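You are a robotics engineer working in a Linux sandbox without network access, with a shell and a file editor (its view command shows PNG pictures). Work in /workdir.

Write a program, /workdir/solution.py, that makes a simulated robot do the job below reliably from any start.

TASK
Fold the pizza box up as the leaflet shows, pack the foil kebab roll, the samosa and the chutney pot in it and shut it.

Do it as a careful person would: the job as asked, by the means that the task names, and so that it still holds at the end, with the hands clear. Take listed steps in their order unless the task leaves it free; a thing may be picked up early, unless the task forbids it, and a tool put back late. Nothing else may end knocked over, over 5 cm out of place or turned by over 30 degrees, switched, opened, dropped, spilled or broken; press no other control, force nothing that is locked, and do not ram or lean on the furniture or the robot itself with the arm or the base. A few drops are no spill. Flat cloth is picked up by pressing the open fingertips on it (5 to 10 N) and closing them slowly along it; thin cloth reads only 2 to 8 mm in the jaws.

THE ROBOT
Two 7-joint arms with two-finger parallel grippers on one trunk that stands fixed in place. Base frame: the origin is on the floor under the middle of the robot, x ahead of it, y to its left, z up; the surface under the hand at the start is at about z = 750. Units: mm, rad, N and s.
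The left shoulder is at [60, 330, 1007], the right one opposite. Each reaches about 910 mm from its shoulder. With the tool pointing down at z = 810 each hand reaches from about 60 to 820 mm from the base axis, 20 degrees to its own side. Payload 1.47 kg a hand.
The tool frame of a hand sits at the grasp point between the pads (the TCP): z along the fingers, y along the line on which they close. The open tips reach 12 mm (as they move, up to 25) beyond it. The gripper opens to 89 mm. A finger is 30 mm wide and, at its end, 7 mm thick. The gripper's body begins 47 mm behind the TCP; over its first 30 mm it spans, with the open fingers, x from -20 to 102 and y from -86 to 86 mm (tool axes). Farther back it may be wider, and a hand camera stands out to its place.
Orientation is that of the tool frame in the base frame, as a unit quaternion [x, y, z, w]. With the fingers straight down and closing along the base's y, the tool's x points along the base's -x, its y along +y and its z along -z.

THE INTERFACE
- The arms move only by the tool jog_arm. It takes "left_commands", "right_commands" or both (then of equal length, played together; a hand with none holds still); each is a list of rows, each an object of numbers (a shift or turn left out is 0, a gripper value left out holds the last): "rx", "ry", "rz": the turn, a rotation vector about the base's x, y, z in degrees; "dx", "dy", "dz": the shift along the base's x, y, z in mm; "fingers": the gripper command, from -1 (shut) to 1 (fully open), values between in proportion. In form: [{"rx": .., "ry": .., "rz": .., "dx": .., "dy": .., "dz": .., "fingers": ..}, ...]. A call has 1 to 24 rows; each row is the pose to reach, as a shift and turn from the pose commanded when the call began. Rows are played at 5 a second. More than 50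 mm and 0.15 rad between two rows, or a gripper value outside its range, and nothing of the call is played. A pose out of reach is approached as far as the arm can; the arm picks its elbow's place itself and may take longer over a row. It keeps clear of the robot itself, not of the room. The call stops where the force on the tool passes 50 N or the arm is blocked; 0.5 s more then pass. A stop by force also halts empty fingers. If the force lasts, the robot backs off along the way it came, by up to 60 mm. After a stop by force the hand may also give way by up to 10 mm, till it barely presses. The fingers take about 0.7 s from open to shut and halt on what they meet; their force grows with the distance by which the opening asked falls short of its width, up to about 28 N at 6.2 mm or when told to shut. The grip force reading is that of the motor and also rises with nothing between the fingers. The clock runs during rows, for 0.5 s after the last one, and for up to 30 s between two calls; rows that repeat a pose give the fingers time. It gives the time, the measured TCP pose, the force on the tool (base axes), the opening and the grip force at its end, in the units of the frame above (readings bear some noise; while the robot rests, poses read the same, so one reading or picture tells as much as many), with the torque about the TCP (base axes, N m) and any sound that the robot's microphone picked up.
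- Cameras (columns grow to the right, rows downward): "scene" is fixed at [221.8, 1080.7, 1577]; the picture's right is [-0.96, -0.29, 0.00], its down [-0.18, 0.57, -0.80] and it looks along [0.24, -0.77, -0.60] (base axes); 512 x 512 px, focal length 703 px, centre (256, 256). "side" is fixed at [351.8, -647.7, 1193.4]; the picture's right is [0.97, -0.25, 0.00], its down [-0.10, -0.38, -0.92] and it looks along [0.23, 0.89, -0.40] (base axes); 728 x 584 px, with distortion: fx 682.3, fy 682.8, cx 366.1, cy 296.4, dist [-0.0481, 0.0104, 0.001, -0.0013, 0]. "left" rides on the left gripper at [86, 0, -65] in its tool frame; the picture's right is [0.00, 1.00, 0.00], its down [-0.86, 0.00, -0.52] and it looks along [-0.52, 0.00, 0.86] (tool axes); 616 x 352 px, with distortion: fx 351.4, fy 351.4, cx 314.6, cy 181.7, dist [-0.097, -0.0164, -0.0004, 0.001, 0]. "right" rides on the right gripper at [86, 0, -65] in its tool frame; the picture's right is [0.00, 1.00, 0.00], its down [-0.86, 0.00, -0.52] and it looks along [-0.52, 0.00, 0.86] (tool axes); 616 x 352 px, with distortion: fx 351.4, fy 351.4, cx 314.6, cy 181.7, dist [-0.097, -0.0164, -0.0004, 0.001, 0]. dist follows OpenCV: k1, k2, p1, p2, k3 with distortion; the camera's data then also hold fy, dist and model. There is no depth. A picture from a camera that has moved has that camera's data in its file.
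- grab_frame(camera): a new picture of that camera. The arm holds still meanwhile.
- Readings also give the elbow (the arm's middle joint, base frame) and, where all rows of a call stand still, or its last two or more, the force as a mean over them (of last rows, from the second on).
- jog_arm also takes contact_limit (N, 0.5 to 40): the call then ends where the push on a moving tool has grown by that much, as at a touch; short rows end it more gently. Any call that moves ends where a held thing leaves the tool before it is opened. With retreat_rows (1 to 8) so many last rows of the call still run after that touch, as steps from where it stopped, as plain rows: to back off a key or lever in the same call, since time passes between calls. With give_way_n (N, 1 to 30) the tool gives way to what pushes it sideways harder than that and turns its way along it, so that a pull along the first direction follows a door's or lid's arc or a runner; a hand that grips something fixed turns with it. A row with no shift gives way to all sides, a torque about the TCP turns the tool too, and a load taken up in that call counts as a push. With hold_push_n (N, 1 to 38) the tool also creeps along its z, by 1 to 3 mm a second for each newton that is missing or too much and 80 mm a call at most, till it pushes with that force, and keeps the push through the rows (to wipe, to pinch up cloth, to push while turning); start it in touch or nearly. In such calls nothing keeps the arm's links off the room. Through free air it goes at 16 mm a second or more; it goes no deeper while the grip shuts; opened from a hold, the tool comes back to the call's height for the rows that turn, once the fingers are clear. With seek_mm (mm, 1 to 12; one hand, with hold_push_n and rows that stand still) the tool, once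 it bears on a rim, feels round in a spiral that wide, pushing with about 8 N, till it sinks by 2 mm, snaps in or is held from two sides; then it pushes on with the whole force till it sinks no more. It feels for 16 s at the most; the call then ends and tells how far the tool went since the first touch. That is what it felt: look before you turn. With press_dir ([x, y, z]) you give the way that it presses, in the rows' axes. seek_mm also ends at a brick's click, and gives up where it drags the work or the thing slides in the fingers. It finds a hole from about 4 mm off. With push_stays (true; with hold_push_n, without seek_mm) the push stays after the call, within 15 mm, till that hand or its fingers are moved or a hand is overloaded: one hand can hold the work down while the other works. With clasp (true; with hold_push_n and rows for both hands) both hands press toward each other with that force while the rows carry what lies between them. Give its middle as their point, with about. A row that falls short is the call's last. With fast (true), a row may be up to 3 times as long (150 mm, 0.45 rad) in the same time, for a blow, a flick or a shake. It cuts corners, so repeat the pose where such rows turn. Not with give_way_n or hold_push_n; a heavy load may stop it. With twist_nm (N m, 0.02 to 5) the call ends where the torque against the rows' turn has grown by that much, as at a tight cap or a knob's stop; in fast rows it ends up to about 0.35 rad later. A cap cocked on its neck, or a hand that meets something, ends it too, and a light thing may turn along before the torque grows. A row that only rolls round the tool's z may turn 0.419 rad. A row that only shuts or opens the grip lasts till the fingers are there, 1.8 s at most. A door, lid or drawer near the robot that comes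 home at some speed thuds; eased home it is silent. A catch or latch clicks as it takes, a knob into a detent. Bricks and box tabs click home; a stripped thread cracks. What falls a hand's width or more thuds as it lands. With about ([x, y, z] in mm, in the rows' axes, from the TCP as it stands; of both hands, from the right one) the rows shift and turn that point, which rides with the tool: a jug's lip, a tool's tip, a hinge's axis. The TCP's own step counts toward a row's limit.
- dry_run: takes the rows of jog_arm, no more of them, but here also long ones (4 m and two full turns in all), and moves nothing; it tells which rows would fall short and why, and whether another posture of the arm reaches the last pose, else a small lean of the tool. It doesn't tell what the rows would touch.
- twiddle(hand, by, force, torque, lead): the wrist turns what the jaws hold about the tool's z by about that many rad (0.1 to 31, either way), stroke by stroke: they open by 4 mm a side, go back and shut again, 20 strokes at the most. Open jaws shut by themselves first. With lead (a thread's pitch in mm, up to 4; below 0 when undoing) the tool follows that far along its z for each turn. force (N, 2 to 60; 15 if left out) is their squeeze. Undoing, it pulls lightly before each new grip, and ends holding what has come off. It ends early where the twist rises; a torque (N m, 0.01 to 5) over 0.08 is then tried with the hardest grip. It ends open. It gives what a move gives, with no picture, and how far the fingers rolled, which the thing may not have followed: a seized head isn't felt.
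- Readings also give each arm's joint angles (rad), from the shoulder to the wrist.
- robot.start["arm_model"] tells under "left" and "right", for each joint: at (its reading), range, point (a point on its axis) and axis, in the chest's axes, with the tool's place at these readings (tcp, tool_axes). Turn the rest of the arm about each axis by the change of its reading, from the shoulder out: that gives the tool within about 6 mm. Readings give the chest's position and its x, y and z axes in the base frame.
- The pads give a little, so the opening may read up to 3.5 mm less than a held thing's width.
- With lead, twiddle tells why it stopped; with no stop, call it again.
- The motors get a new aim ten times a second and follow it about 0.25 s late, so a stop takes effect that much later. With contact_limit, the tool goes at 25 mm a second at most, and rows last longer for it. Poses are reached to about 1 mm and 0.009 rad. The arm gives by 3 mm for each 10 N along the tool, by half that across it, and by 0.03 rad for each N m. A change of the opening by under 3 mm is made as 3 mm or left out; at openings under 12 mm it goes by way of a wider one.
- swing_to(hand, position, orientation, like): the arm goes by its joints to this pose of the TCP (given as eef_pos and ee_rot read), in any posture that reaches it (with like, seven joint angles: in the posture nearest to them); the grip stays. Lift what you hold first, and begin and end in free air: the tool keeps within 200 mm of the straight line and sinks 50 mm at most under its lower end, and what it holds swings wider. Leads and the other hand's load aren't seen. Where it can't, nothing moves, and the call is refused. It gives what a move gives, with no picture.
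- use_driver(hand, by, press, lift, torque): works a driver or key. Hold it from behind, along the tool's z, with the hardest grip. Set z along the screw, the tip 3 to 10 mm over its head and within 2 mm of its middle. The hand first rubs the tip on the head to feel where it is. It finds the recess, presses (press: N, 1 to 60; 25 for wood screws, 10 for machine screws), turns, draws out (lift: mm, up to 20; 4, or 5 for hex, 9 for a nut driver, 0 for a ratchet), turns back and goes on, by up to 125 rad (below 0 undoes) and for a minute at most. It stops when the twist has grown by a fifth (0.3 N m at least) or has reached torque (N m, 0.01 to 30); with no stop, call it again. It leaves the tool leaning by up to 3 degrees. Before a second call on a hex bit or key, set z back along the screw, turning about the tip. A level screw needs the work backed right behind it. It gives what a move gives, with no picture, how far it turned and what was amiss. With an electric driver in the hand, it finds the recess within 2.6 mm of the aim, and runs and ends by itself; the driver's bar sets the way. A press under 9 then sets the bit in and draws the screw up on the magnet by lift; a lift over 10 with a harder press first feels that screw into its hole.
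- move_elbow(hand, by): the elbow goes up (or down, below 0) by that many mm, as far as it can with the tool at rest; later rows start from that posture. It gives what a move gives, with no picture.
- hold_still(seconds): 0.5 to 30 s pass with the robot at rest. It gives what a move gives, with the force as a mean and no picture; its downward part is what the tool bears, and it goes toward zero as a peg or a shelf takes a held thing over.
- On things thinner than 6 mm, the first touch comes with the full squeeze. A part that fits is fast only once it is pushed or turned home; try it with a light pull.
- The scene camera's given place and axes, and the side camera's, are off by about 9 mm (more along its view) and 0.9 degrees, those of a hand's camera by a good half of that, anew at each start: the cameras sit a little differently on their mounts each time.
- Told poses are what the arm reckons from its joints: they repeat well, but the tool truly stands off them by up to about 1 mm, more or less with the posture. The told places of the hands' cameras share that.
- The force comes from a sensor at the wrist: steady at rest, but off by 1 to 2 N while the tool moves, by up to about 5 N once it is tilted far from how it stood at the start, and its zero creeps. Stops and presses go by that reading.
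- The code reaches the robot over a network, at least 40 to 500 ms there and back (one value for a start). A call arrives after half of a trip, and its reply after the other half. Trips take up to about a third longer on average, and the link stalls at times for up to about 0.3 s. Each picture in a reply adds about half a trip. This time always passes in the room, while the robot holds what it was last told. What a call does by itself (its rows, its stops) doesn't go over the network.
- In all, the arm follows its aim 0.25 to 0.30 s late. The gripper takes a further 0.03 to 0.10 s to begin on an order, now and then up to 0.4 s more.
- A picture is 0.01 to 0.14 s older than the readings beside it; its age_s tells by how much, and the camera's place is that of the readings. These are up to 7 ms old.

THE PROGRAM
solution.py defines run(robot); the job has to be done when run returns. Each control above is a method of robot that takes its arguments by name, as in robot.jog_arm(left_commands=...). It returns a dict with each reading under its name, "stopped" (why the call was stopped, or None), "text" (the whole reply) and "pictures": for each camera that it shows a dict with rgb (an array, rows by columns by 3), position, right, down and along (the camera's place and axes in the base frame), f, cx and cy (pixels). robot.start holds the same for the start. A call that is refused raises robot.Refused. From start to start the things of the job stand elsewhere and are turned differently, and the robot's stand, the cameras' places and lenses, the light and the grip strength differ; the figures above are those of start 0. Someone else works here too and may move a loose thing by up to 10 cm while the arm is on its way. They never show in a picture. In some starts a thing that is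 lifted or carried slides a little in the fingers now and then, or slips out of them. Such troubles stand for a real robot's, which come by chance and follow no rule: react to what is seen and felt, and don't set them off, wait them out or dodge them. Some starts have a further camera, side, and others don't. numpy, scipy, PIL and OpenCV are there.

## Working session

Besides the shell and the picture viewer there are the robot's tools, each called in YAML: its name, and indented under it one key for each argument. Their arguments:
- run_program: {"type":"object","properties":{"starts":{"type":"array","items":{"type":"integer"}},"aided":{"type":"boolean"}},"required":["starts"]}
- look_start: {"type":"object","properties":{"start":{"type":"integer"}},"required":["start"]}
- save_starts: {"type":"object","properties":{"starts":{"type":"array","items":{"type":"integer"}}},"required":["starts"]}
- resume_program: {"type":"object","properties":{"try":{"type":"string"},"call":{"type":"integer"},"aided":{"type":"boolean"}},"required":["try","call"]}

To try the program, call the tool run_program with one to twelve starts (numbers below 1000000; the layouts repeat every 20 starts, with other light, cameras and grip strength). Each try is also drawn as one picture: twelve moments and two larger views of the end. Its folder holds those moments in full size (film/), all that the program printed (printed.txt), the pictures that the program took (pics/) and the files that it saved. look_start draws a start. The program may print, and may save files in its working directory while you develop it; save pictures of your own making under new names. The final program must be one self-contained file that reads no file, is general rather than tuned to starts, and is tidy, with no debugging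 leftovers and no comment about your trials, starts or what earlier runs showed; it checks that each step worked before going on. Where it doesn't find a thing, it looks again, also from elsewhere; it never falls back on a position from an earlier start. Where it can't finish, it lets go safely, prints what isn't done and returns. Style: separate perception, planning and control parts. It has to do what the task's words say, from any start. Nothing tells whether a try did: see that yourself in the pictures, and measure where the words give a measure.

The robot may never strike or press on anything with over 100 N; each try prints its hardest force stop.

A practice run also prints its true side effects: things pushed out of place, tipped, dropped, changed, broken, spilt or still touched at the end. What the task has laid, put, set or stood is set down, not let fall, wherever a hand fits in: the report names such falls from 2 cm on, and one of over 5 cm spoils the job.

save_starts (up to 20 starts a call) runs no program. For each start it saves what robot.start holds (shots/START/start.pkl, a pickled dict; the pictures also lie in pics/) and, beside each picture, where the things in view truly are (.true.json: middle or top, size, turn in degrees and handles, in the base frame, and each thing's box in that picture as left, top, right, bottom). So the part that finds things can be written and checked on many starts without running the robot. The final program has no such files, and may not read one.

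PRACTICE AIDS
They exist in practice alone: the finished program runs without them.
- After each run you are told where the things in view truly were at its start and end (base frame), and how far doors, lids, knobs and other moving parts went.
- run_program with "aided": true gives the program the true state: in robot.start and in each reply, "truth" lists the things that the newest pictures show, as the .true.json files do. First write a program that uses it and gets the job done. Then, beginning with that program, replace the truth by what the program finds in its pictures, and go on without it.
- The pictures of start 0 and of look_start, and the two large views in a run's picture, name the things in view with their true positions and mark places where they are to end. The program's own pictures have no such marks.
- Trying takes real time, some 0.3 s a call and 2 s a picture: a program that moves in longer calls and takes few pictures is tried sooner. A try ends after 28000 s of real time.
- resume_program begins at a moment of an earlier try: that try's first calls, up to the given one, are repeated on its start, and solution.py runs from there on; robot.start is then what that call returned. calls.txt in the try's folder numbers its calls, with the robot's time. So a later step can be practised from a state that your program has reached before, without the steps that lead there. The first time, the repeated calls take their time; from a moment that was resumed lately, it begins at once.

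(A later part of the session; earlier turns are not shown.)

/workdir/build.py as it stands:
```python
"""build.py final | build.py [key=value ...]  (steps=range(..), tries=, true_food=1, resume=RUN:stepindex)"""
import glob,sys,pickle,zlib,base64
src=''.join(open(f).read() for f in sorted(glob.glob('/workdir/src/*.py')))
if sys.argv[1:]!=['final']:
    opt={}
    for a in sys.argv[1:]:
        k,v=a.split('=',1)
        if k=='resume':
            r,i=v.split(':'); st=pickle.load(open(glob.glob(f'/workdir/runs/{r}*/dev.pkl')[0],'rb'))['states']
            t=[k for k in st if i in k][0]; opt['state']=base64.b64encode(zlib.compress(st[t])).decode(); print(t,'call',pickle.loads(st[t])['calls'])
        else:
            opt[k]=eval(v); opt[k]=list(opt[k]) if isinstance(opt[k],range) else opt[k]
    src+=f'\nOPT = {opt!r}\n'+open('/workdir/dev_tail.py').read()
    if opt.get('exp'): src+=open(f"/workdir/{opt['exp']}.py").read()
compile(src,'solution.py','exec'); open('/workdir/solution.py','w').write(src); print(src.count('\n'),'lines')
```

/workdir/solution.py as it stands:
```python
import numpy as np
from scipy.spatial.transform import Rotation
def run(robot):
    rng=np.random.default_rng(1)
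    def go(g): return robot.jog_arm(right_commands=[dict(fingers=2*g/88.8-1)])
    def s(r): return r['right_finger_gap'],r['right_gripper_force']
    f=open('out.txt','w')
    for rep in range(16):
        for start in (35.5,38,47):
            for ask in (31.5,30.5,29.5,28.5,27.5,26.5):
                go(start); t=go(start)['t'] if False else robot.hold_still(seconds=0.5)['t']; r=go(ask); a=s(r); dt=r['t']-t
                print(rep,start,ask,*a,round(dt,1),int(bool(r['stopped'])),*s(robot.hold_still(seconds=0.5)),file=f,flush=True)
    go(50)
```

resume_program:
  try: "095_start44"
  call: 33
  aided: true

```text
start 44: the program ran to its end; ended at 1267 s after 1153 calls; force stops 0; side effects: kebab roll broken; picture: runs/096_start44/film.png
truly, at the start (base frame, mm): pizza box middle [477.0, 23.0, 751.0], turned 11.0 degrees; foil kebab roll middle [693.0, 51.0, 764.0], turned -76.0 degrees; pizza box inside top [477.0, 25.0, 753.0], turned 11.0 degrees; samosa middle [680.0, 164.0, 764.0], turned 103.0 degrees; chutney pot middle [665.0, -167.0, 764.0], turned 25.0 degrees; toothpick holder middle [379.0, -261.0, 764.0], turned -46.0 degrees; pizza box left front ear middle [384.0, -119.0, 751.0], turned to -0.0 degrees (shut 90.0, open 0.0); pizza box inner wall middle [511.0, -156.0, 751.0], turned to -0.0 degrees (shut 90.0, open 0.0); pizza box wall top middle [506.0, -127.0, 751.0], turned to -0.0 degrees (shut 90.0, open 0.0); holder cap middle [354.0, -284.0, 764.0], turned -49.0 degrees; pizza box front wall middle [500.0, -98.0, 751.0], turned to -0.0 degrees (shut 90.0, open 0.0); pizza box back wall middle [455.0, 144.0, 751.0], turned to 0.0 degrees (shut 90.0, open 0.0); pizza box lid middle [433.0, 260.0, 751.0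], turned to 0.0 degrees (shut 90.0, open 0.0); pizza box left lid wing middle [326.0, 244.0, 751.0], turned to 0.0 degrees (shut 90.0, open 0.0); pizza box left back ear middle [339.0, 122.0, 751.0], turned to 0.0 degrees (shut 90.0, open 0.0); peach saucer middle [545.0, -295.0, 761.0], turned -90.0 degrees
truly, at the end (base frame, mm): pizza box middle [477.0, 23.0, 751.0], turned 11.0 degrees; foil kebab roll middle [692.0, 59.0, 764.0], turned -76.0 degrees; pizza box inside top [477.0, 25.0, 753.0], turned 11.0 degrees; samosa middle [680.0, 164.0, 764.0], turned 103.0 degrees; chutney pot middle [665.0, -167.0, 764.0], turned 25.0 degrees; pizza box right side middle [594.0, 45.0, 751.0], turned to -0.0 degrees (shut 90.0, open 0.0); pizza box right front ear middle [616.0, -75.0, 751.0], turned to -0.0 degrees (shut 90.0, open 0.0); pizza box right back ear middle [571.0, 165.0, 751.0], turned to 0.0 degrees (shut 90.0, open 0.0); box leaflet middle [839.0, -35.0, 878.0], turned -90.0 degrees; bread crumb middle [710.0, 250.0, 752.0], turned -90.0 degrees; pizza box front wall middle [500.0, -98.0, 751.0], turned to -0.0 degrees (shut 90.0, open 0.0); pizza box back wall middle [455.0, 144.0, 751.0], turned to 0.0 degrees (shut 90.0, open 0.0); pizza box wall top middle [506.0, -127.0, 751.0], turned to -0.0 degrees (shut 90.0, open 0.0); pizza box inner wall middle [511.0, -156.0, 751.0], turned to -0.0 degrees (shut 90.0, open 0.0); pizza box right lid wing middle [538.0, 284.0, 751.0], turned to 0.0 degrees (shut 90.0, open 0.0); salt shaker middle [960.0, 150.0, 794.0], turned -90.0 degrees
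truly, parts that move: pizza box left front ear turns from 90 (shut) to 0 (open) degrees: -0 at the start, -0 to -0 on the way, -0 at the end; pizza box inner wall turns from 90 (shut) to 0 (open) degrees: -0 at the start, -0 to -0 on the way, -0 at the end; pizza box wall top turns from 90 (shut) to 0 (open) degrees: -0 at the start, -0 to -0 on the way, -0 at the end; pizza box front wall turns from 90 (shut) to 0 (open) degrees: -0 at the start, -0 to -0 on the way, -0 at the end; pizza box back wall turns from 90 (shut) to 0 (open) degrees: 0 at the start, 0 to 0 on the way, 0 at the end; pizza box lid turns from 90 (shut) to 0 (open) degrees: 0 at the start, 0 to 0 on the way, 0 at the end; pizza box left lid wing turns from 90 (shut) to 0 (open) degrees: 0 at the start, 0 to 0 on the way, 0 at the end; pizza box left back ear turns from 90 (shut) to 0 (open) degrees: 0 at the start, 0 to 0 on the way, 0 at the end
```

```bash
cd /workdir && python3 - <<'EOF'
import numpy as np
D=np.loadtxt('runs/096_start44/out.txt')
for st in (35.5,38,47):
  for ask in (31.5,30.5,29.5,28.5,27.5,26.5):
    d=D[(D[:,1]==st)&(D[:,2]==ask)]
    print(st,ask,' '.join(f"{'!'*int(r[6])}{r[7]-ask:+.1f}/{r[8]:.0f}{'L' if r[5]>1.15 else ''}{'*' if r[4]>6.5 else ''}" for r in d))
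for rep in range(0,16,2):
    d=D[(D[:,0]//2==rep//2)]; print(rep,np.round(np.median(d[:,7]+d[:,8]/0.6),1),end='; ')
EOF
```

```text
35.5 31.5 !+0.5/2L -1.9/1L +0.5/0 +0.5/1 +0.1/0L -0.3/0 +0.1/0 -0.3/0 +0.5/0 +0.1/0 +0.1/0 +0.1/0 +0.1/0 +0.1/0 +0.1/0 +0.5/0
35.5 30.5 -1.3/1 -1.7/0L -1.3/1 -1.7/0L -1.7/1L -0.1/0 +0.3/0 -0.1/0 +0.3/1 +0.3/0 -0.1/0 +0.3/0 +0.3/0 +0.3/0 +0.3/1 -0.5/1
35.5 29.5 !+0.9/1L -1.5/1L +0.1/1 -1.5/0 -1.9/0L +0.1/0 -1.5/0L +0.1/0 -1.5/0L -1.9/1L -0.7/0L -1.9/1L -1.5/0L -0.7/0L +0.5/0L -0.3/0
35.5 28.5 +0.3/0 -0.1/1L +0.3/1 -1.7/1L +0.3/0L +0.3/0 -0.9/0L +0.3/1 -0.9/0L -1.3/0L -1.7/1 +0.3/0 -1.7/1L -1.3/1L -0.1/0 -0.1/0
35.5 27.5 +0.1/2L +0.5/2 +0.5/0 -1.5/2L -0.3/0L !+0.9/1L +0.1/1L +0.5/0 +0.1/0 -0.3/0 -1.5/1L -1.1/1L -1.5/1L +0.1/1 +0.1/1 +0.1/1
35.5 26.5 +0.7/2L -0.1/2L -0.9/2 +0.3/0 -0.1/1 +0.3/1 -0.9/1L -0.9/1 -1.3/2 -0.1/0 -0.1/0 +0.3/1 -1.3/2L +0.3/1 +0.3/1 -1.7/2L
38 31.5 -0.3/0 +0.1/0 +0.1/0 +0.1/1L +0.1/0 +0.1/0 +0.1/0 +0.1/0 +0.5/0 +0.1/1 -0.3/0 +0.1/1 +0.5/0 +0.1/0 +0.1/0 +0.5/0
38 30.5 -0.1/0 -0.1/0 -0.5/0L -0.5/0L +0.3/0 +0.3/0 +0.3/0 +0.3/1 -0.1/1 +0.3/1 -0.1/1L +0.3/0 -0.5/0 +0.3/0 +0.3/0 +0.3/0
38 29.5 +0.1/0 !+0.1/1L -1.5/1L -0.3/2 +0.5/0L -1.5/1L +0.5/1 +0.5/0 +0.1/1 -1.9/0L +0.1/0 -0.7/0L -0.3/0 -1.5/0L -1.5/0L +1.3/0
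38 28.5 -1.3/2L -1.3/2L +0.3/0 -0.1/1 -0.1/1 +1.1/1 -0.9/1L -1.7/0L -0.1/0 -1.7/1L +0.3/0L -0.9/2L -0.1/0 -1.3/0L -1.3/1 -1.3/0L
38 27.5 +0.5/2 +0.1/1 +0.9/2 +0.1/1 +0.1/1 -1.1/0 +0.1/0L +0.5/1 +0.1/1L -1.1/1L -1.5/0L +0.5/0 +0.1/1 -1.9/1 -0.3/1 -1.5/2
38 26.5 -0.1/3L !-1.3/2L +0.3/1 !-1.3/2L !+0.7/1L -0.1/1 -1.3/2L -0.1/1 !-0.5/1L +0.3/0L -0.1/1 !-0.5/1L -1.7/2L !+0.3/1L -0.1/0 -0.9/2L
47 31.5 +0.1/1L -0.3/1 +0.1/1L -0.3/0 +0.5/0 +0.1/0 -0.3/0 +0.1/0L +0.5/0 +0.1/0 +0.1/0 +0.5/0L +0.5/0 +0.1/1 +0.1/0 +0.1/0
47 30.5 -1.7/0 -0.1/1 +0.3/0 -0.1/0 -0.5/0 -0.1/0 -0.1/0 -0.1/0 +0.3/0 +0.3/0 -0.1/1 +0.3/0 +0.3/0 +0.3/0 +0.3/0 -0.1/0
47 29.5 +0.1/0L +0.1/1 -1.5/1 +0.1/1* -0.3/1L +0.5/0 +0.1/0 +0.9/0L -1.9/0L -1.9/0 +0.1/0 +0.5/0 -1.5/1 -1.5/1 -1.9/1 +0.5/0L
47 28.5 !-1.3/2L !+0.7/1L +0.7/0L +0.3/1 -0.1/0 -2.5/0L +0.3/1L -0.1/0 -1.3/1L +0.3/0L -0.5/0L -0.1/1 +1.1/0 -0.1/1 -1.7/1 +0.3/0L
47 27.5 -0.3/2 -1.1/2L -0.3/1 +0.5/1 +0.1/0L +0.1/0 +0.5/1L +0.1/1L -0.3/1L !+0.9/1L -1.1/2L -0.3/0 +0.5/1L +0.1/0 +0.1/0 +0.5/0L
47 26.5 +0.3/2 !+0.3/1L +0.3/1L -0.1/1 -1.3/2L +0.3/1 -1.3/2L +0.3/1L +0.3/1L -0.1/1 +0.3/1 +0.3/1L -0.9/1L +0.3/1L +0.7/1 -0.1/1
0 30.6; 2 29.8; 4 29.6; 6 29.9; 8 28.9; 10 29.5; 12 29.2; 14 29.1; 
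```

```bash
cd /workdir && python3 mkx.py '[((46,29),150)]' 8
```

```text
(no output)
```

resume_program:
  try: "091_start44"
  call: 13
  aided: true

```text
start 44: the program ran to its end; ended at 33 s after 10 calls; force stops 0; side effects: kebab roll broken; picture: runs/097_start44/film.png
truly, at the start (base frame, mm): pizza box middle [477.0, 23.0, 751.0], turned 11.0 degrees; foil kebab roll middle [693.0, 51.0, 764.0], turned -76.0 degrees; pizza box inside top [477.0, 25.0, 753.0], turned 11.0 degrees; samosa middle [680.0, 164.0, 764.0], turned 103.0 degrees; chutney pot middle [665.0, -167.0, 764.0], turned 25.0 degrees; toothpick holder middle [379.0, -261.0, 764.0], turned -46.0 degrees; pizza box left front ear middle [384.0, -119.0, 751.0], turned to -0.0 degrees (shut 90.0, open 0.0); pizza box inner wall middle [511.0, -156.0, 751.0], turned to -0.0 degrees (shut 90.0, open 0.0); pizza box wall top middle [506.0, -127.0, 751.0], turned to -0.0 degrees (shut 90.0, open 0.0); holder cap middle [354.0, -284.0, 764.0], turned -49.0 degrees; pizza box front wall middle [500.0, -98.0, 751.0], turned to -0.0 degrees (shut 90.0, open 0.0); pizza box back wall middle [455.0, 144.0, 751.0], turned to 0.0 degrees (shut 90.0, open 0.0); pizza box lid middle [433.0, 260.0, 751.0], turned to 0.0 degrees (shut 90.0, open 0.0); pizza box left lid wing middle [326.0, 244.0, 751.0], turned to 0.0 degrees (shut 90.0, open 0.0); pizza box left back ear middle [339.0, 122.0, 751.0], turned to 0.0 degrees (shut 90.0, open 0.0); peach saucer middle [545.0, -295.0, 761.0], turned -90.0 degrees
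truly, at the end (base frame, mm): pizza box middle [477.0, 23.0, 751.0], turned 11.0 degrees; foil kebab roll middle [693.0, 52.0, 764.0], turned -76.0 degrees; pizza box inside top [477.0, 25.0, 753.0], turned 11.0 degrees; samosa middle [680.0, 164.0, 764.0], turned 103.0 degrees; chutney pot middle [665.0, -167.0, 764.0], turned 25.0 degrees; pizza box right side middle [594.0, 45.0, 751.0], turned to -0.0 degrees (shut 90.0, open 0.0); pizza box right front ear middle [616.0, -75.0, 751.0], turned to -0.0 degrees (shut 90.0, open 0.0); pizza box right back ear middle [571.0, 165.0, 751.0], turned to 0.0 degrees (shut 90.0, open 0.0); box leaflet middle [839.0, -35.0, 878.0], turned -90.0 degrees; bread crumb middle [710.0, 250.0, 752.0], turned -90.0 degrees; pizza box front wall middle [500.0, -98.0, 751.0], turned to -0.0 degrees (shut 90.0, open 0.0); pizza box back wall middle [455.0, 144.0, 751.0], turned to 0.0 degrees (shut 90.0, open 0.0); pizza box wall top middle [506.0, -127.0, 751.0], turned to -0.0 degrees (shut 90.0, open 0.0); pizza box inner wall middle [511.0, -156.0, 751.0], turned to -0.0 degrees (shut 90.0, open 0.0); pizza box right lid wing middle [538.0, 284.0, 751.0], turned to 0.0 degrees (shut 90.0, open 0.0); salt shaker middle [960.0, 150.0, 794.0], turned -90.0 degrees
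truly, parts that move: pizza box left front ear turns from 90 (shut) to 0 (open) degrees: -0 at the start, -0 to -0 on the way, -0 at the end; pizza box inner wall turns from 90 (shut) to 0 (open) degrees: -0 at the start, -0 to -0 on the way, -0 at the end; pizza box wall top turns from 90 (shut) to 0 (open) degrees: -0 at the start, -0 to -0 on the way, -0 at the end; pizza box front wall turns from 90 (shut) to 0 (open) degrees: -0 at the start, -0 to -0 on the way, -0 at the end; pizza box back wall turns from 90 (shut) to 0 (open) degrees: 0 at the start, 0 to 0 on the way, 0 at the end; pizza box lid turns from 90 (shut) to 0 (open) degrees: 0 at the start, 0 to 0 on the way, 0 at the end; pizza box left lid wing turns from 90 (shut) to 0 (open) degrees: 0 at the start, 0 to 0 on the way, 0 at the end; pizza box left back ear turns from 90 (shut) to 0 (open) degrees: 0 at the start, 0 to 0 on the way, 0 at the end
(46, 29) 3 [[28.1, 28.6, 29.2, 29.8, 30.3], [0.8, 1.2, 1.7, 1.8, 2.0], [28.1, 28.6, 29.2, 29.6, 29.9], [0.4, 1.0, 1.7, 1.8, 1.8], [1.6, 1.7, 1.8, 1.8, 1.8]] 0:28.0/2.0(1.8)>28.0/1.8 1:29.2/0.7(1.6)>29.2/0.3 2:!30.4/1.7(1.8)>30.0/1.7 .. 3
```

```bash
cd /workdir && python3 build.py final && wc -l src/*.py solution.py && cat src/60_job.py
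```

```text
2084 lines
    95 src/10_geometry.py
   238 src/20_models.py
   245 src/30_perception.py
   163 src/35_table.py
   368 src/40_planning.py
   188 src/50_control.py
    93 src/52_watch.py
   305 src/55_skills.py
   389 src/60_job.py
  2084 solution.py
  4168 total


# ======================================================================================
# The job
# ======================================================================================

class Job:
    """The leaflet's steps, the packing and the shutting. A step that fails is tried anew."""

    TRIES = 4

    def __init__(self, robot):
        self.rig = Rig(robot)
        self.watch = Watch(self.rig)
        self.shunned = []       # places of the box at which an arm did not get to the work of this step
        self.set_down = set()   # the foods that a hand has set down in the box

    @property
    def box(self):
        return self.watch.box

    @property
    def planner(self):
        return Planner(self.rig.arms, self.watch.table, self.shunned)

    def steps(self):
        return [("find the blank and the foods", self.watch.survey),
                ("fold one side up", self.fold_first_side),
                ("fold the other side up", self.fold_second_side),
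                *((f"fold the {end} ears in", partial(self.fold_ears, end)) for end in END_PINS),
                ("stand the front wall up and roll it over", self.roll_front),
                *((f"fold the lid's {fold.name} up", partial(self.fold_flap, fold, LID_WORK)) for fold in LID_FLAPS),
                ("raise the lid", self.raise_lid),
                *((f"pack the {kind.name}", partial(self.pack, KINDS[:i + 1])) for i, kind in enumerate(KINDS)),
                ("shut the lid", self.shut_lid)]

    def carry_out(self):
        steps = self.steps()
        while steps and self.attempt(*steps[0]):
            steps.pop(0)
        self.withdraw()
        print("Not done: " + "; ".join(title for title, _ in steps) if steps else "The box is packed and shut.")

    def attempt(self, title, step):
        self.shunned.clear()
        for count in range(self.TRIES):
            try:
                if count and self.watch.table:
                    self.withdraw()
                    self.watch.find_again()
                step()
                return True
            except Setback as setback:
                print(f"Setback in the step '{title}': {setback}")
                if isinstance(setback, OutOfReach):
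                    self.shunned.append(self.box)
        return False

    def withdraw(self):
        """Let go of whatever is held or pressed, and take both hands clear."""
        self.rig.laden = False
        for hand in sorted(HANDS, key=self.rig.pressing.__contains__):
            for action in (self.rig.unpin, self.rig.let_go, partial(self.rig.rise, height=self.rig.CLEAR)):
                with suppress(Setback):
                    action(hand)
        for hand in (*HANDS, "left"):
            with suppress(Setback):
                self.rig.park(hand)

    def take_by_wall(self, side, goal=None):
        """Grip a side wall, which sets it upright; at wish, slide the box by it to a goal."""
        rig, low, high = self.rig, wall_spot(side), wall_spot(side, HOVER)
        rig.bring({low.hand: high.pose(self.box)})
        self.watch.follow(self.watch.views(low.hand))
        rig.set_gap(low.hand, 36)
        rig.lower(low.hand, low.pose(self.box))
        rig.grip_card(low.hand)
        if goal:
            rig.move(low.hand, *map(low.pose, self.planner.route(self.box, goal)), step=15)
            self.watch.box = replace(goal, folds=self.box.folds)
        self.watch.box = self.box.folded({f"{side} side": 90})
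        rig.set_gap(low.hand, 30)
        rig.move(low.hand, high.pose(self.box))
        rig.set_gap(low.hand, 0)
        self.watch.follow(self.watch.views(low.hand))

    def standing_sides(self):
        return [side for side in HANDS if self.box.fold(f"{side} side") > 79]

    def settle_box(self, work):
        """Slide the box to where the hands can do this work."""
        for _ in range(3):
            goal = self.planner.place(self.box, work)
            if goal is self.box:
                return
            self.take_by_wall(max(HANDS, key=lambda side: min(60, self.box.fold(f"{side} side"))), goal)
            if self.box.apart(goal) < 12:
                return
        raise Setback("the box would not go to its place")

    def pin_down(self, pin, force, lookout, brace=(0, 0, 0)):
        """Pin the card with one hand, and take a look at it with the other."""
        rig = self.rig
        rig.bring({spot.hand: spot.at_height(HOVER).pose(self.box) for spot in (lookout, pin)})
        if self.watch.follow(self.watch.views(lookout.hand)) > 40:
            raise Setback("the box has been moved")
        rig.lower(pin.hand, pin.at_height(CARD + 3).pose(self.box))
        rig.pin(pin.hand, force, self.box.axes @ brace)
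        if self.watch.follow(self.watch.views(lookout.hand)) > 15:
            raise Setback("the box has been moved")

    def fold_first_side(self):
        if not self.standing_sides():
            self.fold_flap(self.planner.first_fold(self.box))

    def fold_second_side(self):
        for side in HANDS:
            fold = side_fold(side, side)
            self.fold_flap(fold, TRAY_WORK + fold.pairs())
        for side in HANDS:
            self.take_by_wall(side)

    def fold_flap(self, fold, work=None):
        """Fold a flap, unless it stands already; at wish, slide the box to the place for some work first."""
        if self.box.fold(fold.name) > fold.rest - 14:
            return
        if work:
            self.settle_box(work)
        length = fold.panel.length
        lookout = fold.spot(length + 6, HOVER)
        self.pin_down(fold.pin, 37, lookout, fold.brace * fold.panel.outward)
        finger = Finger(self.rig, self.box, fold.spot(0))
        finger.lower((length + 6, 0, 6))
        ears = [name for name, panel in PANELS.items() if panel.parent == fold.name]
        self.watch.expect({fold.name: self.box.fold(fold.name)})
        flat = self.box.fold(fold.name) < 12
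        crease = finger.prise(length, length, (11, 22, 33)) if flat else finger.reach_under(length)
        if finger.push_up(crease, length) < 1.5 and flat:
            raise Setback(f"the {fold.name} did not come up with the finger")
        finger.push_over(crease, length, fold.over, fold.lean)
        self.watch.expect({fold.name: fold.rest, **dict.fromkeys(ears, -35)})
        self.rig.shift(finger.hand, 40 * UP)
        self.rig.move(finger.hand, lookout.pose(self.box))
        self.rig.unpin(fold.pin.hand)
        self.watch.follow(self.watch.views(finger.hand), doubt=[fold.name, *ears])
        if self.box.fold(fold.name) < fold.rest - 14:
            raise Setback(f"the {fold.name} did not stay up")

    def fold_ears(self, end):
        rig, pin = self.rig, END_PINS[end]
        sides = [side for side in ("right", "left") if self.box.fold(f"{side} {end} ear") < 70]
        if not sides:
            return
        self.settle_box(TRAY_WORK)
        lookouts = [ear_spot(side, end, 0).at_height(HOVER) for side in sides]
        self.pin_down(pin, 16, lookouts[0])
        for side, lookout in zip(sides, lookouts):
            name, hand = f"{side} {end} ear", lookout.hand
            if lookout is not lookouts[0]:
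                rig.move(hand, lookout.pose(self.box))
                self.watch.follow(self.watch.views(hand))

            def poses(*angles, clear=0):
                return [ear_spot(side, end, angle, clear).pose(self.box) for angle in angles]

            first = min(self.box.fold(name), 0) - 18
            rig.lower(hand, *poses(first, clear=8))
            rig.move(hand, *poses(*np.linspace(first, 158, 15)), step=14)
            jammed = norm(rig.force(hand)) > 9
            rig.wait(2.5)
            rig.move(hand, *poses(140, 120, 105), step=8)
            rig.move(hand, *poses(90, 72), step=3)
            rig.rise(hand, TABLE + 110)
            rig.move(hand, lookout.pose(self.box))
            self.watch.expect({name: 86})
            moved = self.watch.follow(self.watch.views(hand), doubt=[name])
            if jammed or moved > 14 or self.box.fold(name) < 70:
                self.watch.expect({name: 0})
                raise Setback(f"the {name} did not go in")
        rig.unpin(pin.hand)

    def roll_front(self):
        rig = self.rig
        self.settle_box(TRAY_WORK)
        for side in HANDS:
            self.take_by_wall(side)
        self.watch.expect({name: self.box.fold(name) for name in FRONT_PANELS})
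        roller = self.straddle_front()
        roller.roll()
        roller.latch()
        height = roller.press_home()
        rig.move(roller.HAND, FRONT.spot(40, HOVER).pose(self.box))
        rig.unpin(FRONT.pin.hand)
        self.watch.expect(dict.fromkeys(FRONT_PANELS, 90))
        self.watch.follow(self.watch.views(roller.HAND), doubt=["front wall", "wall top"])
        if self.box.fold("front wall") < 80 or not 50 < height < 60:
            raise Setback("the inner wall's tabs did not take")
        tray = [name for name in PANELS if name.endswith(("side", "ear", *FRONT_PANELS))]
        self.watch.lock({name: 86 if "back ear" in name else 90 for name in tray})

    def straddle_front(self):
        """Stand the front wall up from however it lies, and get the jaws round it and the inner wall."""
        rig, curl = self.rig, sum(map(self.box.fold, FRONT_PANELS))
        if curl > 125:
            self.pin_down(FAR_PIN, 25, FRONT.spot(FRONT_LENGTH + 6))
            roller = WallRoller(rig, self.box, rig.force(WallRoller.HAND))
            roller.catch()
            return roller
        self.pin_down(FRONT.pin, 35, FRONT.spot(FRONT_LENGTH + 6), FRONT.brace * FRONT.panel.outward)
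        finger = Finger(rig, self.box, FRONT.spot(0))
        finger.lower((FRONT_LENGTH + 6, 0, 6))
        crease = finger.prise(FRONT_LENGTH, 57.5, (10, 20, 30, 37, 43)) if curl < 10 else finger.reach_under(FRONT_LENGTH)
        finger.stand_front_up(crease)
        x, y, _ = self.box.at(-Y * (crease[0] + 0.8))
        roller = WallRoller(rig, replace(self.box, x=x, y=y), finger.zero)
        roller.straddle()
        return roller

    def raise_lid(self):
        """Break the back wall's crease in by swinging the lid up by a wing."""
        rig, hand = self.rig, wing_spot(0).hand
        if self.box.fold("back wall") > 15:
            return
        self.settle_box(LID_WORK)
        self.pin_down(LID_PIN, 20, wing_spot(0, 16, 55))

        def poses(*angles, out=0, off=0):
            return [wing_spot(angle, out, off).pose(self.box) for angle in angles]

        rig.move(hand, *poses(0, out=16, off=55), gap=55)
        rig.move(hand, *poses(0, out=16), step=15, contact_limit=7)
        rig.move(hand, *poses(0), step=4, gap=20)
        rig.grip_card(hand)
        self.watch.expect({"back wall": 26, "lid": -1})
        rig.move(hand, *poses(*np.linspace(4, 76, 17)), step=14)
        rig.wait(2.5)
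        rig.move(hand, *poses(*range(70, 29, -5)), step=12)
        rig.set_gap(hand, 14)
        rig.move(hand, *poses(30, out=16), step=4, gap=55)
        rig.move(hand, *poses(30, out=16, off=55), step=15)
        rig.unpin(LID_PIN.hand)
        rig.rise(hand, TABLE + 280, gap=0)
        self.watch.follow(self.watch.views(hand), doubt=["back wall"])
        if self.box.fold("back wall") < 15:
            raise Setback("the lid did not stay up")

    def pack(self, kinds):
        """Put those of the foods into the box that are not in it yet, and see that they all lie there."""
        watch = self.watch
        for kind in kinds:
            if kind.name not in watch.foods:
                raise Setback(f"the {kind.name} was not found")
            if kind.name not in self.set_down or not watch.foods[kind.name].lies_in(self.box):
                if not any(food.lies_in(self.box) for food in watch.foods.values()):
                    self.settle_box(CLASP_WORK)
                self.make_room(kind)
                self.transfer(kind)
        lookout = Spot("left", (0, 15, HOVER), -90)
        self.rig.bring({lookout.hand: lookout.pose(self.box)})
        views = watch.views(lookout.hand)
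        watch.follow(views)
        for kind in kinds:
            food = watch.spot_food(kind, views, self.box.origin, 75)
            if food is None or not food.lies_in(self.box):
                raise Setback(f"the {kind.name} does not lie in the box")

    def others(self, kind):
        return [food for food in self.watch.foods.values() if food.kind is not kind]

    def make_room(self, kind):
        """Slide a food that is hard to grip to where it is easier."""
        rig, watch = self.rig, self.watch
        for _ in range(3):
            slide = self.planner.slide(watch.foods[kind.name], self.box, self.others(kind))
            if slide is None:
                return
            press, shift = slide
            rig.bring({press.hand: press.hover(0)})
            food = watch.spot_food(kind, watch.views(press.hand), press.point, 125)
            if food and norm(food.centre - press.point) < 12:
                FoodHandler(rig, press.hand, kind).slide(replace(press, point=food.centre), shift)
                rig.move(press.hand, press.hover(0))
                watch.spot_food(kind, watch.views(press.hand), press.point + shift, 60)

    def transfer(self, kind):
        """Carry a food into the box; if anything is in the way, put it back."""
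        self.set_down.discard(kind.name)
        take, put = self.close_in(kind)
        way, height = self.planner.carriage(take, put, self.box)
        handler = FoodHandler(self.rig, take.hand, kind)
        try:
            handler.pick(take)
            handler.carry_along(way, height)
            if self.watch.follow(self.watch.views(OTHER[take.hand])) > 12:
                raise Setback("the box has been moved")
            handler.set_down(put)
            self.set_down.add(kind.name)
        except Setback:
            if self.rig.laden:
                self.rig.rise(take.hand, put.pose(kind.grip, height)[0][2])
                handler.carry_along([take], height)
                handler.set_down(take)
            raise

    def close_in(self, kind):
        """Bring an open hand over a food, looking from afar and then from near, and plan its transfer."""
        rig, watch = self.rig, self.watch
        others, gap = self.others(kind), kind.wide
        take, put = self.planner.transfer(watch.foods[kind.name], self.box, others)
        low = False
        for _ in range(8):
            if low:
                rig.move(take.hand, take.pose(gap, back=55), gap=gap)
            else:
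                rig.bring({take.hand: take.hover(gap)})
            food = watch.spot_food(kind, watch.views(take.hand), take.point, 25 if low else 125)
            if food is None and not low:
                break
            if food is None:
                low = False
                continue
            before = take
            take, put = self.planner.transfer(food, self.box, others, like=take)
            steady = take.hand == before.hand and norm(turn_between(take.axes, before.axes)) < 0.3
            if low and steady and norm(take.point - before.point) < 8:
                return take, put
            low = steady and norm(take.point - before.point) < 40
        raise Setback(f"the {kind.name} was lost from sight")

    def shut_lid(self):
        rig = self.rig
        if self.box.fold("lid") < 60:
            self.settle_box(CLASP_WORK)
            self.swing_lid_over()
        lookout = Spot("left", (0, -45, HOVER + 40), 0)
        rig.bring({lookout.hand: lookout.pose(self.box)})
        self.watch.follow(self.watch.views(lookout.hand), doubt=["lid"])
        if self.box.fold("lid") < 60:
            raise Setback("the lid sprang open")
        finger = Finger(rig, self.box, lookout.at_height(0))
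        finger.go((0, 0, 130))
        finger.zero = rig.force(finger.hand)
        for height in (110, 95, 85, 75, 68, 62, 58, 55, 53, 51):
            finger.go((0, 0, height), step=6)
            if finger.force[2] > 10:
                break
        rig.wait(2.5)
        finger.go((0, 0, 65), step=3)
        rig.move(finger.hand, Spot("left", (110, 0, HOVER), 0).pose(self.box))
        self.watch.expect({"lid": 90})
        self.watch.follow(self.watch.views(finger.hand), doubt=["lid"])
        if self.box.fold("lid") < 86:
            raise Setback("the lid does not stay shut")

    def swing_lid_over(self):
        """Clasp the wings upright between two fingers and carry the lid over until they are inside."""
        rig, watch = self.rig, self.watch

        def paths(*places):
            return {hand: [clasp_spot(hand, *place).pose(self.box) for place in places] for hand in HANDS}

        def beside(half_width, lift=0.0):
            return self.box.fold("back wall"), self.box.fold("lid"), 140, half_width, lift

        # The right hand comes in from the front, under the left arm.
        rig.bring({"left": clasp_spot("left", *beside(128, 70)).pose(self.box),
                   "right": clasp_spot("right", *CLASP_END, 70, 110).pose(self.box)})
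        rig.move_both(paths(beside(128, 70)), 22)
        if watch.follow(watch.views(*HANDS)) > 40:
            raise Setback("the box has been moved")
        rig.move_both(paths(beside(128, 60), beside(128)), 15, contact_limit=7)
        zero = {hand: rig.force(hand) for hand in HANDS}
        rig.move_both(paths(beside(100)), 8)
        rig.move_both(paths(beside(85.5)), 4)
        for stretch in SHUTTING:
            if stretch is not SHUTTING[0]:
                watch.follow(watch.views(*HANDS))
            if any((rig.force(hand) - zero[hand]) @ self.box.axes[:, 0] * SIDE[hand] < 1 for hand in HANDS):
                watch.expect({fold.name: fold.rest for fold in LID_FLAPS})
                raise Setback("a wing slipped from the fingers")
            watch.lock({"left wing": 90, "right wing": 90, "flap": 100})
            rig.move_both(paths(*stretch), 10)
            watch.expect({"back wall": min(stretch[-1][0] - 5, 88), "lid": stretch[-1][1]})
        rig.move_both(paths((*CLASP_END, 96)), 3)
        rig.move_both(paths((*CLASP_END, 105, 40)))


def run(robot):
    Job(robot).carry_out()
```

```bash
cd /workdir && cat src/55_skills.py
```

```text
class Finger:
    """A shut hand at work on the box, in a frame with x along its heading and z up from the table."""

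    def __init__(self, rig, box, origin):
        self.rig, self.box, self.spot, self.hand = rig, box, origin, origin.hand
        self.origin, self.tool = origin.pose(box)
        self.frame = turn(UP, box.yaw + origin.heading)
        self.zero = np.zeros(3)

    @property
    def tip(self):
        return (self.rig.pose(self.hand)[0] - self.origin) @ self.frame

    @property
    def aim(self):
        return (self.rig.aim[self.hand][0] - self.origin) @ self.frame

    @property
    def force(self):
        return (self.rig.force(self.hand) - self.zero) @ self.frame

    def pose_at(self, point):
        return self.origin + self.frame @ point, self.tool

    def go(self, *points, step=40):
        self.rig.move(self.hand, *map(self.pose_at, points), step=step)

    def lower(self, point):
        """Come down on a point from above, and take the force there for zero."""
        self.rig.lower(self.hand, self.pose_at(point))
        self.zero = self.rig.force(self.hand)

    def loading(self, force, angle):
        """The shift that brings the push on the end of a flap at this angle to the given force."""
        along = vec(cos(angle), 0, sin(angle))
        return -along * (force - self.force @ along) / 2.2 + Y * self.force[1] / 3

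    def prise(self, end, radius, angles):
        """Lift a flat flap by friction on its end, so that it stays up a little, and get under it.

        Gives where the flap's end and the table were felt, less where they were expected.
        """
        self.go((end + 6, 0, -1), step=2)
        for _ in range(3):
            if self.force[2] > 2 or self.tip[2] < -1:
                break
            self.go(self.aim - 1.5 * UP)
        floor = self.tip[2] if self.force[2] > 2 else 0.7      # beyond the table's edge, none is felt
        light = self.aim + UP * (floor - self.tip[2] + max(0, self.force[2]) / 3.3 + 0.4)
        self.go(light, (end - 3, 0, light[2]), step=2)
        for _ in range(4):
            if self.force[0] > 14:
                break
            shift = self.loading(18, 0)
            sink = 0.33 * (self.frame @ shift) @ self.rig.outward(self.hand)
            self.go(self.aim + shift + UP * (sink + (self.force[2] - 2) / 3), step=3)
        felt = self.tip[0]
        if abs(felt - end) > 7:
            raise Setback("the flap's end was not where it was seen")

        def push(angle):
            """The higher the flap's end, the less of a push it takes, and the sooner it snaps through."""
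            return np.interp(angle, (12, 37), (22, 12))

        def arc_to(angle, force):
            now = np.degrees(np.arcsin(np.clip((self.tip[2] - floor) / radius, 0, 1)))
            unweight = UP * max(0, self.force[2]) / 3 * (now < 2)
            arc = radius * vec(cos(angle) - cos(now), 0, sin(angle) - sin(now))
            return self.aim + arc + self.loading(force, now) + unweight

        self.go(arc_to(5, push(5)), step=3.5)
        for _ in range(5):
            if not 4 < self.force[0] < push(5) - 1:
                break
            self.go(self.aim + 1.5 * self.loading(push(5) + 1, 5), step=2)
        for angle in angles:
            self.go(arc_to(angle, push(angle)), step=3.5)
            if self.force[0] < 4 and angle < 25:
                raise Setback("the finger slipped off the flap's end")
            if self.force[0] < push(angle) / 2 and angle >= 25:
                break
        self.go(arc_to(17, 4), step=5)
        self.go((felt + 5, 0, self.tip[2]), (felt + 5, 0, floor + 1.5), (felt - 4, 0, floor + 1.5), step=6)
        return vec(felt - end, 0, floor)

    def reach_under(self, end):
        """Get under the end of a flap that has been lifted before."""
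        self.go((end + 6, 0, 1.5), (end - 4, 0, 1.5), step=4)
        return np.zeros(3)

    def push_up(self, crease, length):
        """From under a flap's end, push it most of the way up; gives the force that this takes."""
        self.go(*(crease + vec(length * cos(a) + 1.5 * sin(a) - 4, 0, length * (sin(a) - sin(14)) + 1.5)
                  for a in (30, 45, 60)), step=5)
        return self.force[0]

    def push_over(self, crease, length, over, lean):
        """With the hand leaning back, fold a flap on to an angle, dwell there and ease it back."""
        hinge, radius = crease + UP * CARD / 2, length - 7
        self.origin, self.tool = replace(self.spot, lean=lean).pose(self.box)

        def behind(angle):
            return hinge + turn(-Y, angle) @ vec(radius, 0, -CARD / 2)

        if over < 110:
            self.go(behind(over) - 3 * UP, step=9)
            self.go(behind(75) - 3 * UP, behind(45), behind(45) + 10 * X, step=7)
            return
        self.go(behind(90) - 3 * UP, *map(behind, (105, 120, 135)), step=9)
        for _ in range(14):
            arm = self.tip - hinge
            angle = bearing(arm[0], arm[2]) + 1.4
            if norm(self.force) > 24 or angle > over - 1:
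                break
            along, _, onward = turn(-Y, angle).T
            outward = np.clip(self.force @ along / 3 + (radius - np.hypot(arm[0], arm[2])) / 2, -2, 2)
            ahead = np.clip(1.1 * (over - angle), 2, 5.5)
            self.go(self.aim + onward * ahead + along * outward + Y * self.force[1] / 3, step=3)
        self.rig.wait(2.5)
        self.go(*map(behind, (135, 120, 105)), step=8)
        self.go(behind(90), behind(75), step=2.5)
        self.go(crease + vec(18, 0, length + 15))

    def stand_front_up(self, crease):
        """From under the inner wall's end, raise the front wall and tip the inner wall over it."""
        radius = FRONT_LENGTH - 6
        for angle in (16, 24, 33, 43, 55, 68, 82):
            if angle > 16:
                wanted = np.interp(angle, (20, 45, 70), (4.5, 3.5, 3))
                radius += np.clip(0.6 * (self.force[0] - wanted), -2, 3) * cos(angle)
            self.go(crease + vec(radius * cos(angle), 0, radius * sin(angle) - 13), step=6)
        self.go(*(crease + vec(-2 - 42 * sin(a), 0, 56 + 42 * cos(a)) for a in (30, 45, 60, 75)), step=6)
        if self.force[2] < 1.5:
            raise Setback("the front wall did not come up with the finger")


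class WallRoller:
    """The right hand rolling the inner wall over the ears and working its tabs into their slots."""

    HAND = "right"

    def __init__(self, rig, box, zero):
        self.rig, self.box, self.zero = rig, box, zero

    def jaws(self, outer, inner, height, step=5, higher=0.0):
        """Put the fingertips' faces at two values of the box's y, at wish the inner one higher."""
        gap = np.hypot(inner - outer, higher)
        axes = turn(self.box.axes[:, 0], bearing(inner - outer, higher)) @ pointing_down(self.box.yaw)
        middle = self.box.at((0, (outer + inner) / 2, height + higher / 2))
        self.rig.move(self.HAND, (tcp_for(middle, axes, gap), axes), step=step, gap=gap)

    def relax(self, down):
        """Give way to the forces on the shut jaws, but for a push down."""
        position, axes = self.rig.aim[self.HAND]
        give = (self.rig.force(self.HAND) - self.zero - down * UP) / (4, 4, 3)
        self.rig.play({self.HAND: [(position + give, axes)]}, 0)

    def rock(self, angles, finger, down):
        """Tilt the shut jaws, angle by angle, about the tip of the outer (-1) or inner (1) finger."""
        for angle in angles:
            position, axes = self.rig.aim[self.HAND]
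            pivot = position + 25 * axes[:, 2] + finger * self.box.axes[:, 1] * self.rig.gap(self.HAND) / 2
            tilt = turn(self.box.axes[:, 0], angle)
            self.rig.play({self.HAND: [(pivot + tilt @ (position - pivot), tilt @ axes)]}, 0)
            self.relax(down)

    def roll_to(self, angle, outer):
        inner = -90 + 38 * sin(angle) - 1.5 * cos(angle)
        self.jaws(outer, inner, 56 + 38 * cos(angle) + 1.5 * sin(angle) - (6.4 if angle > 110 else 0))

    def straddle(self):
        """With one finger on the inner wall, open the other behind the front wall."""
        self.jaws(-56.5, -56.5, 68, 40)
        self.jaws(-80, -56.5, 68, 40)
        self.jaws(-104, -54, 66, 40)
        self.roll_to(90, -104)
        self.roll_to(105, -102)

    def catch(self):
        """Straddle a wall that has been rolled before and has sprung back, and push it upright."""
        self.jaws(-146, -66, HOVER - 50, 40)
        self.jaws(-146, -66, 36, 12)
        self.jaws(-99, -25, 36)
        if norm(self.rig.force(self.HAND) - self.zero) > 9:
            raise Setback("the front wall would not come upright")
        self.jaws(-99, -27, 42, higher=24)
        self.jaws(-99, -54, 46, higher=17)
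        self.jaws(-99, -54, 44)

    def roll(self):
        """Close the jaws on both walls, bearing the inner one down."""
        for angle, outer in ((120, -99), (135, -98.5), (150, -98), (165, -98), (175, -98)):
            self.roll_to(angle, outer)
        self.rig.set_gap(self.HAND, 0)
        if not 5 < self.rig.gap(self.HAND) < 27:
            raise Setback("the inner wall did not roll over")

    def latch(self):
        """Rock the tabs over the base and back until both have clicked home."""
        clicks = self.rig.clicks
        for _ in range(3):
            self.relax(2)
        for _ in range(3):
            self.rock((4, 4, 4, -4, -4, -4), -1, 2)
            self.rig.wait(2)
            self.rock((-4, -4, -4, 4, 4, 4), 1, 6)
            if self.rig.clicks >= clicks + 2:
                break

    def press_home(self):
        """Let go and press the wall's top down with a finger; gives the height at which it ends."""
        self.rig.set_gap(self.HAND, 25)
        self.rig.shift(self.HAND, 50 * UP)
        self.rig.set_gap(self.HAND, 0)
        finger = Finger(self.rig, self.box, Spot(self.HAND, (0, -90, 0), 0))
        finger.lower((0, 0, 62))
        for _ in range(8):
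            finger.go(finger.aim - 3.5 * UP)
            if finger.force[2] > 29:
                break
        height = finger.tip[2]
        finger.go((0, 0, 70), step=10)
        return height


class FoodHandler:
    """One hand taking a food up with a light squeeze, carrying it and setting it down."""

    FIRM, EMPTY = 2.0, 0.4      # the squeezes above which a hold is firm, and under which there is none
    BEAR = 3.5                  # the push on a food's top with which it is slid

    def __init__(self, rig, hand, kind):
        self.rig, self.hand, self.kind = rig, hand, kind
        self.holds = list(kind.holds)

    def tighten(self):
        """Close the jaws until the hold is firm, but no farther than the food bears."""
        while self.holds and self.rig.squeeze(self.hand) < self.FIRM:
            self.rig.set_gap(self.hand, self.holds.pop(0))
        if self.rig.squeeze(self.hand) < self.EMPTY:
            self.rig.laden = False
            raise Setback(f"the {self.kind.name} is not in the fingers")

    def pick(self, take):
        rig, hand, wide = self.rig, self.hand, self.kind.wide
        rig.move(hand, take.pose(wide, back=55), gap=wide)
        rig.move(hand, take.pose(wide, back=5), step=6, contact_limit=4)
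        rig.move(hand, take.pose(self.kind.grip), gap=self.kind.grip + 10)
        rig.set_gap(hand, self.holds.pop(0))
        self.tighten()
        rig.laden = True
        self.carry(take, 12, back=3, step=6)

    def carry(self, grip, lift, back=0.0, **options):
        """Move with the food, taking a firmer hold wherever it shifts in the fingers."""
        for _ in range(5):
            try:
                self.rig.move(self.hand, grip.pose(self.kind.grip, lift, back), **options)
                return self.tighten()
            except Slip:
                self.rig.wait(0.5)
                self.tighten()
        raise Setback(f"the {self.kind.name} keeps slipping")

    def carry_along(self, grips, height):
        """Carry the food over the places of these grips."""
        for grip in grips:
            back = 0 if grip is grips[-1] else 15
            self.carry(grip, height + back * grip.axes[2, 2], back, step=25)

    def set_down(self, put):
        """Lower the food until it bears, let go and draw the hand out."""
        rig, hand = self.rig, self.hand
        self.carry(put, 16, step=12, contact_limit=4)
        zero = rig.force(hand)
        rig.laden = False
        for lift in np.arange(13.5, -2, -2.5):
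            rig.move(hand, put.pose(self.kind.grip, lift))
            if (rig.force(hand) - zero)[2] > 1.8:
                break
        rig.set_gap(hand, self.kind.width + 12)
        rig.move(hand, put.pose(self.kind.grip, lift, back=40), step=12)
        rig.move(hand, put.hover(self.kind.grip))

    def slide(self, press, shift):
        """Slide the food over what it lies on, with the shut fingertips on its top."""
        rig, hand = self.rig, self.hand
        rig.lower(hand, press.pose(0, FOOD_HEIGHT + 6))
        zero = rig.force(hand)

        def lack():
            return self.BEAR - (rig.force(hand) - zero)[2]

        for _ in range(12):
            if lack() < 1:
                break
            rig.shift(hand, -1.5 * UP)
        count = int(norm(shift) / 7) + 1
        for _ in range(count):
            rig.shift(hand, shift / count - UP * np.clip(lack() / 3.3, -1.5, 1), step=4)
            if norm(rig.force(hand) - zero) > 2 * self.BEAR:
                break
        rig.shift(hand, 40 * UP, step=10)
```

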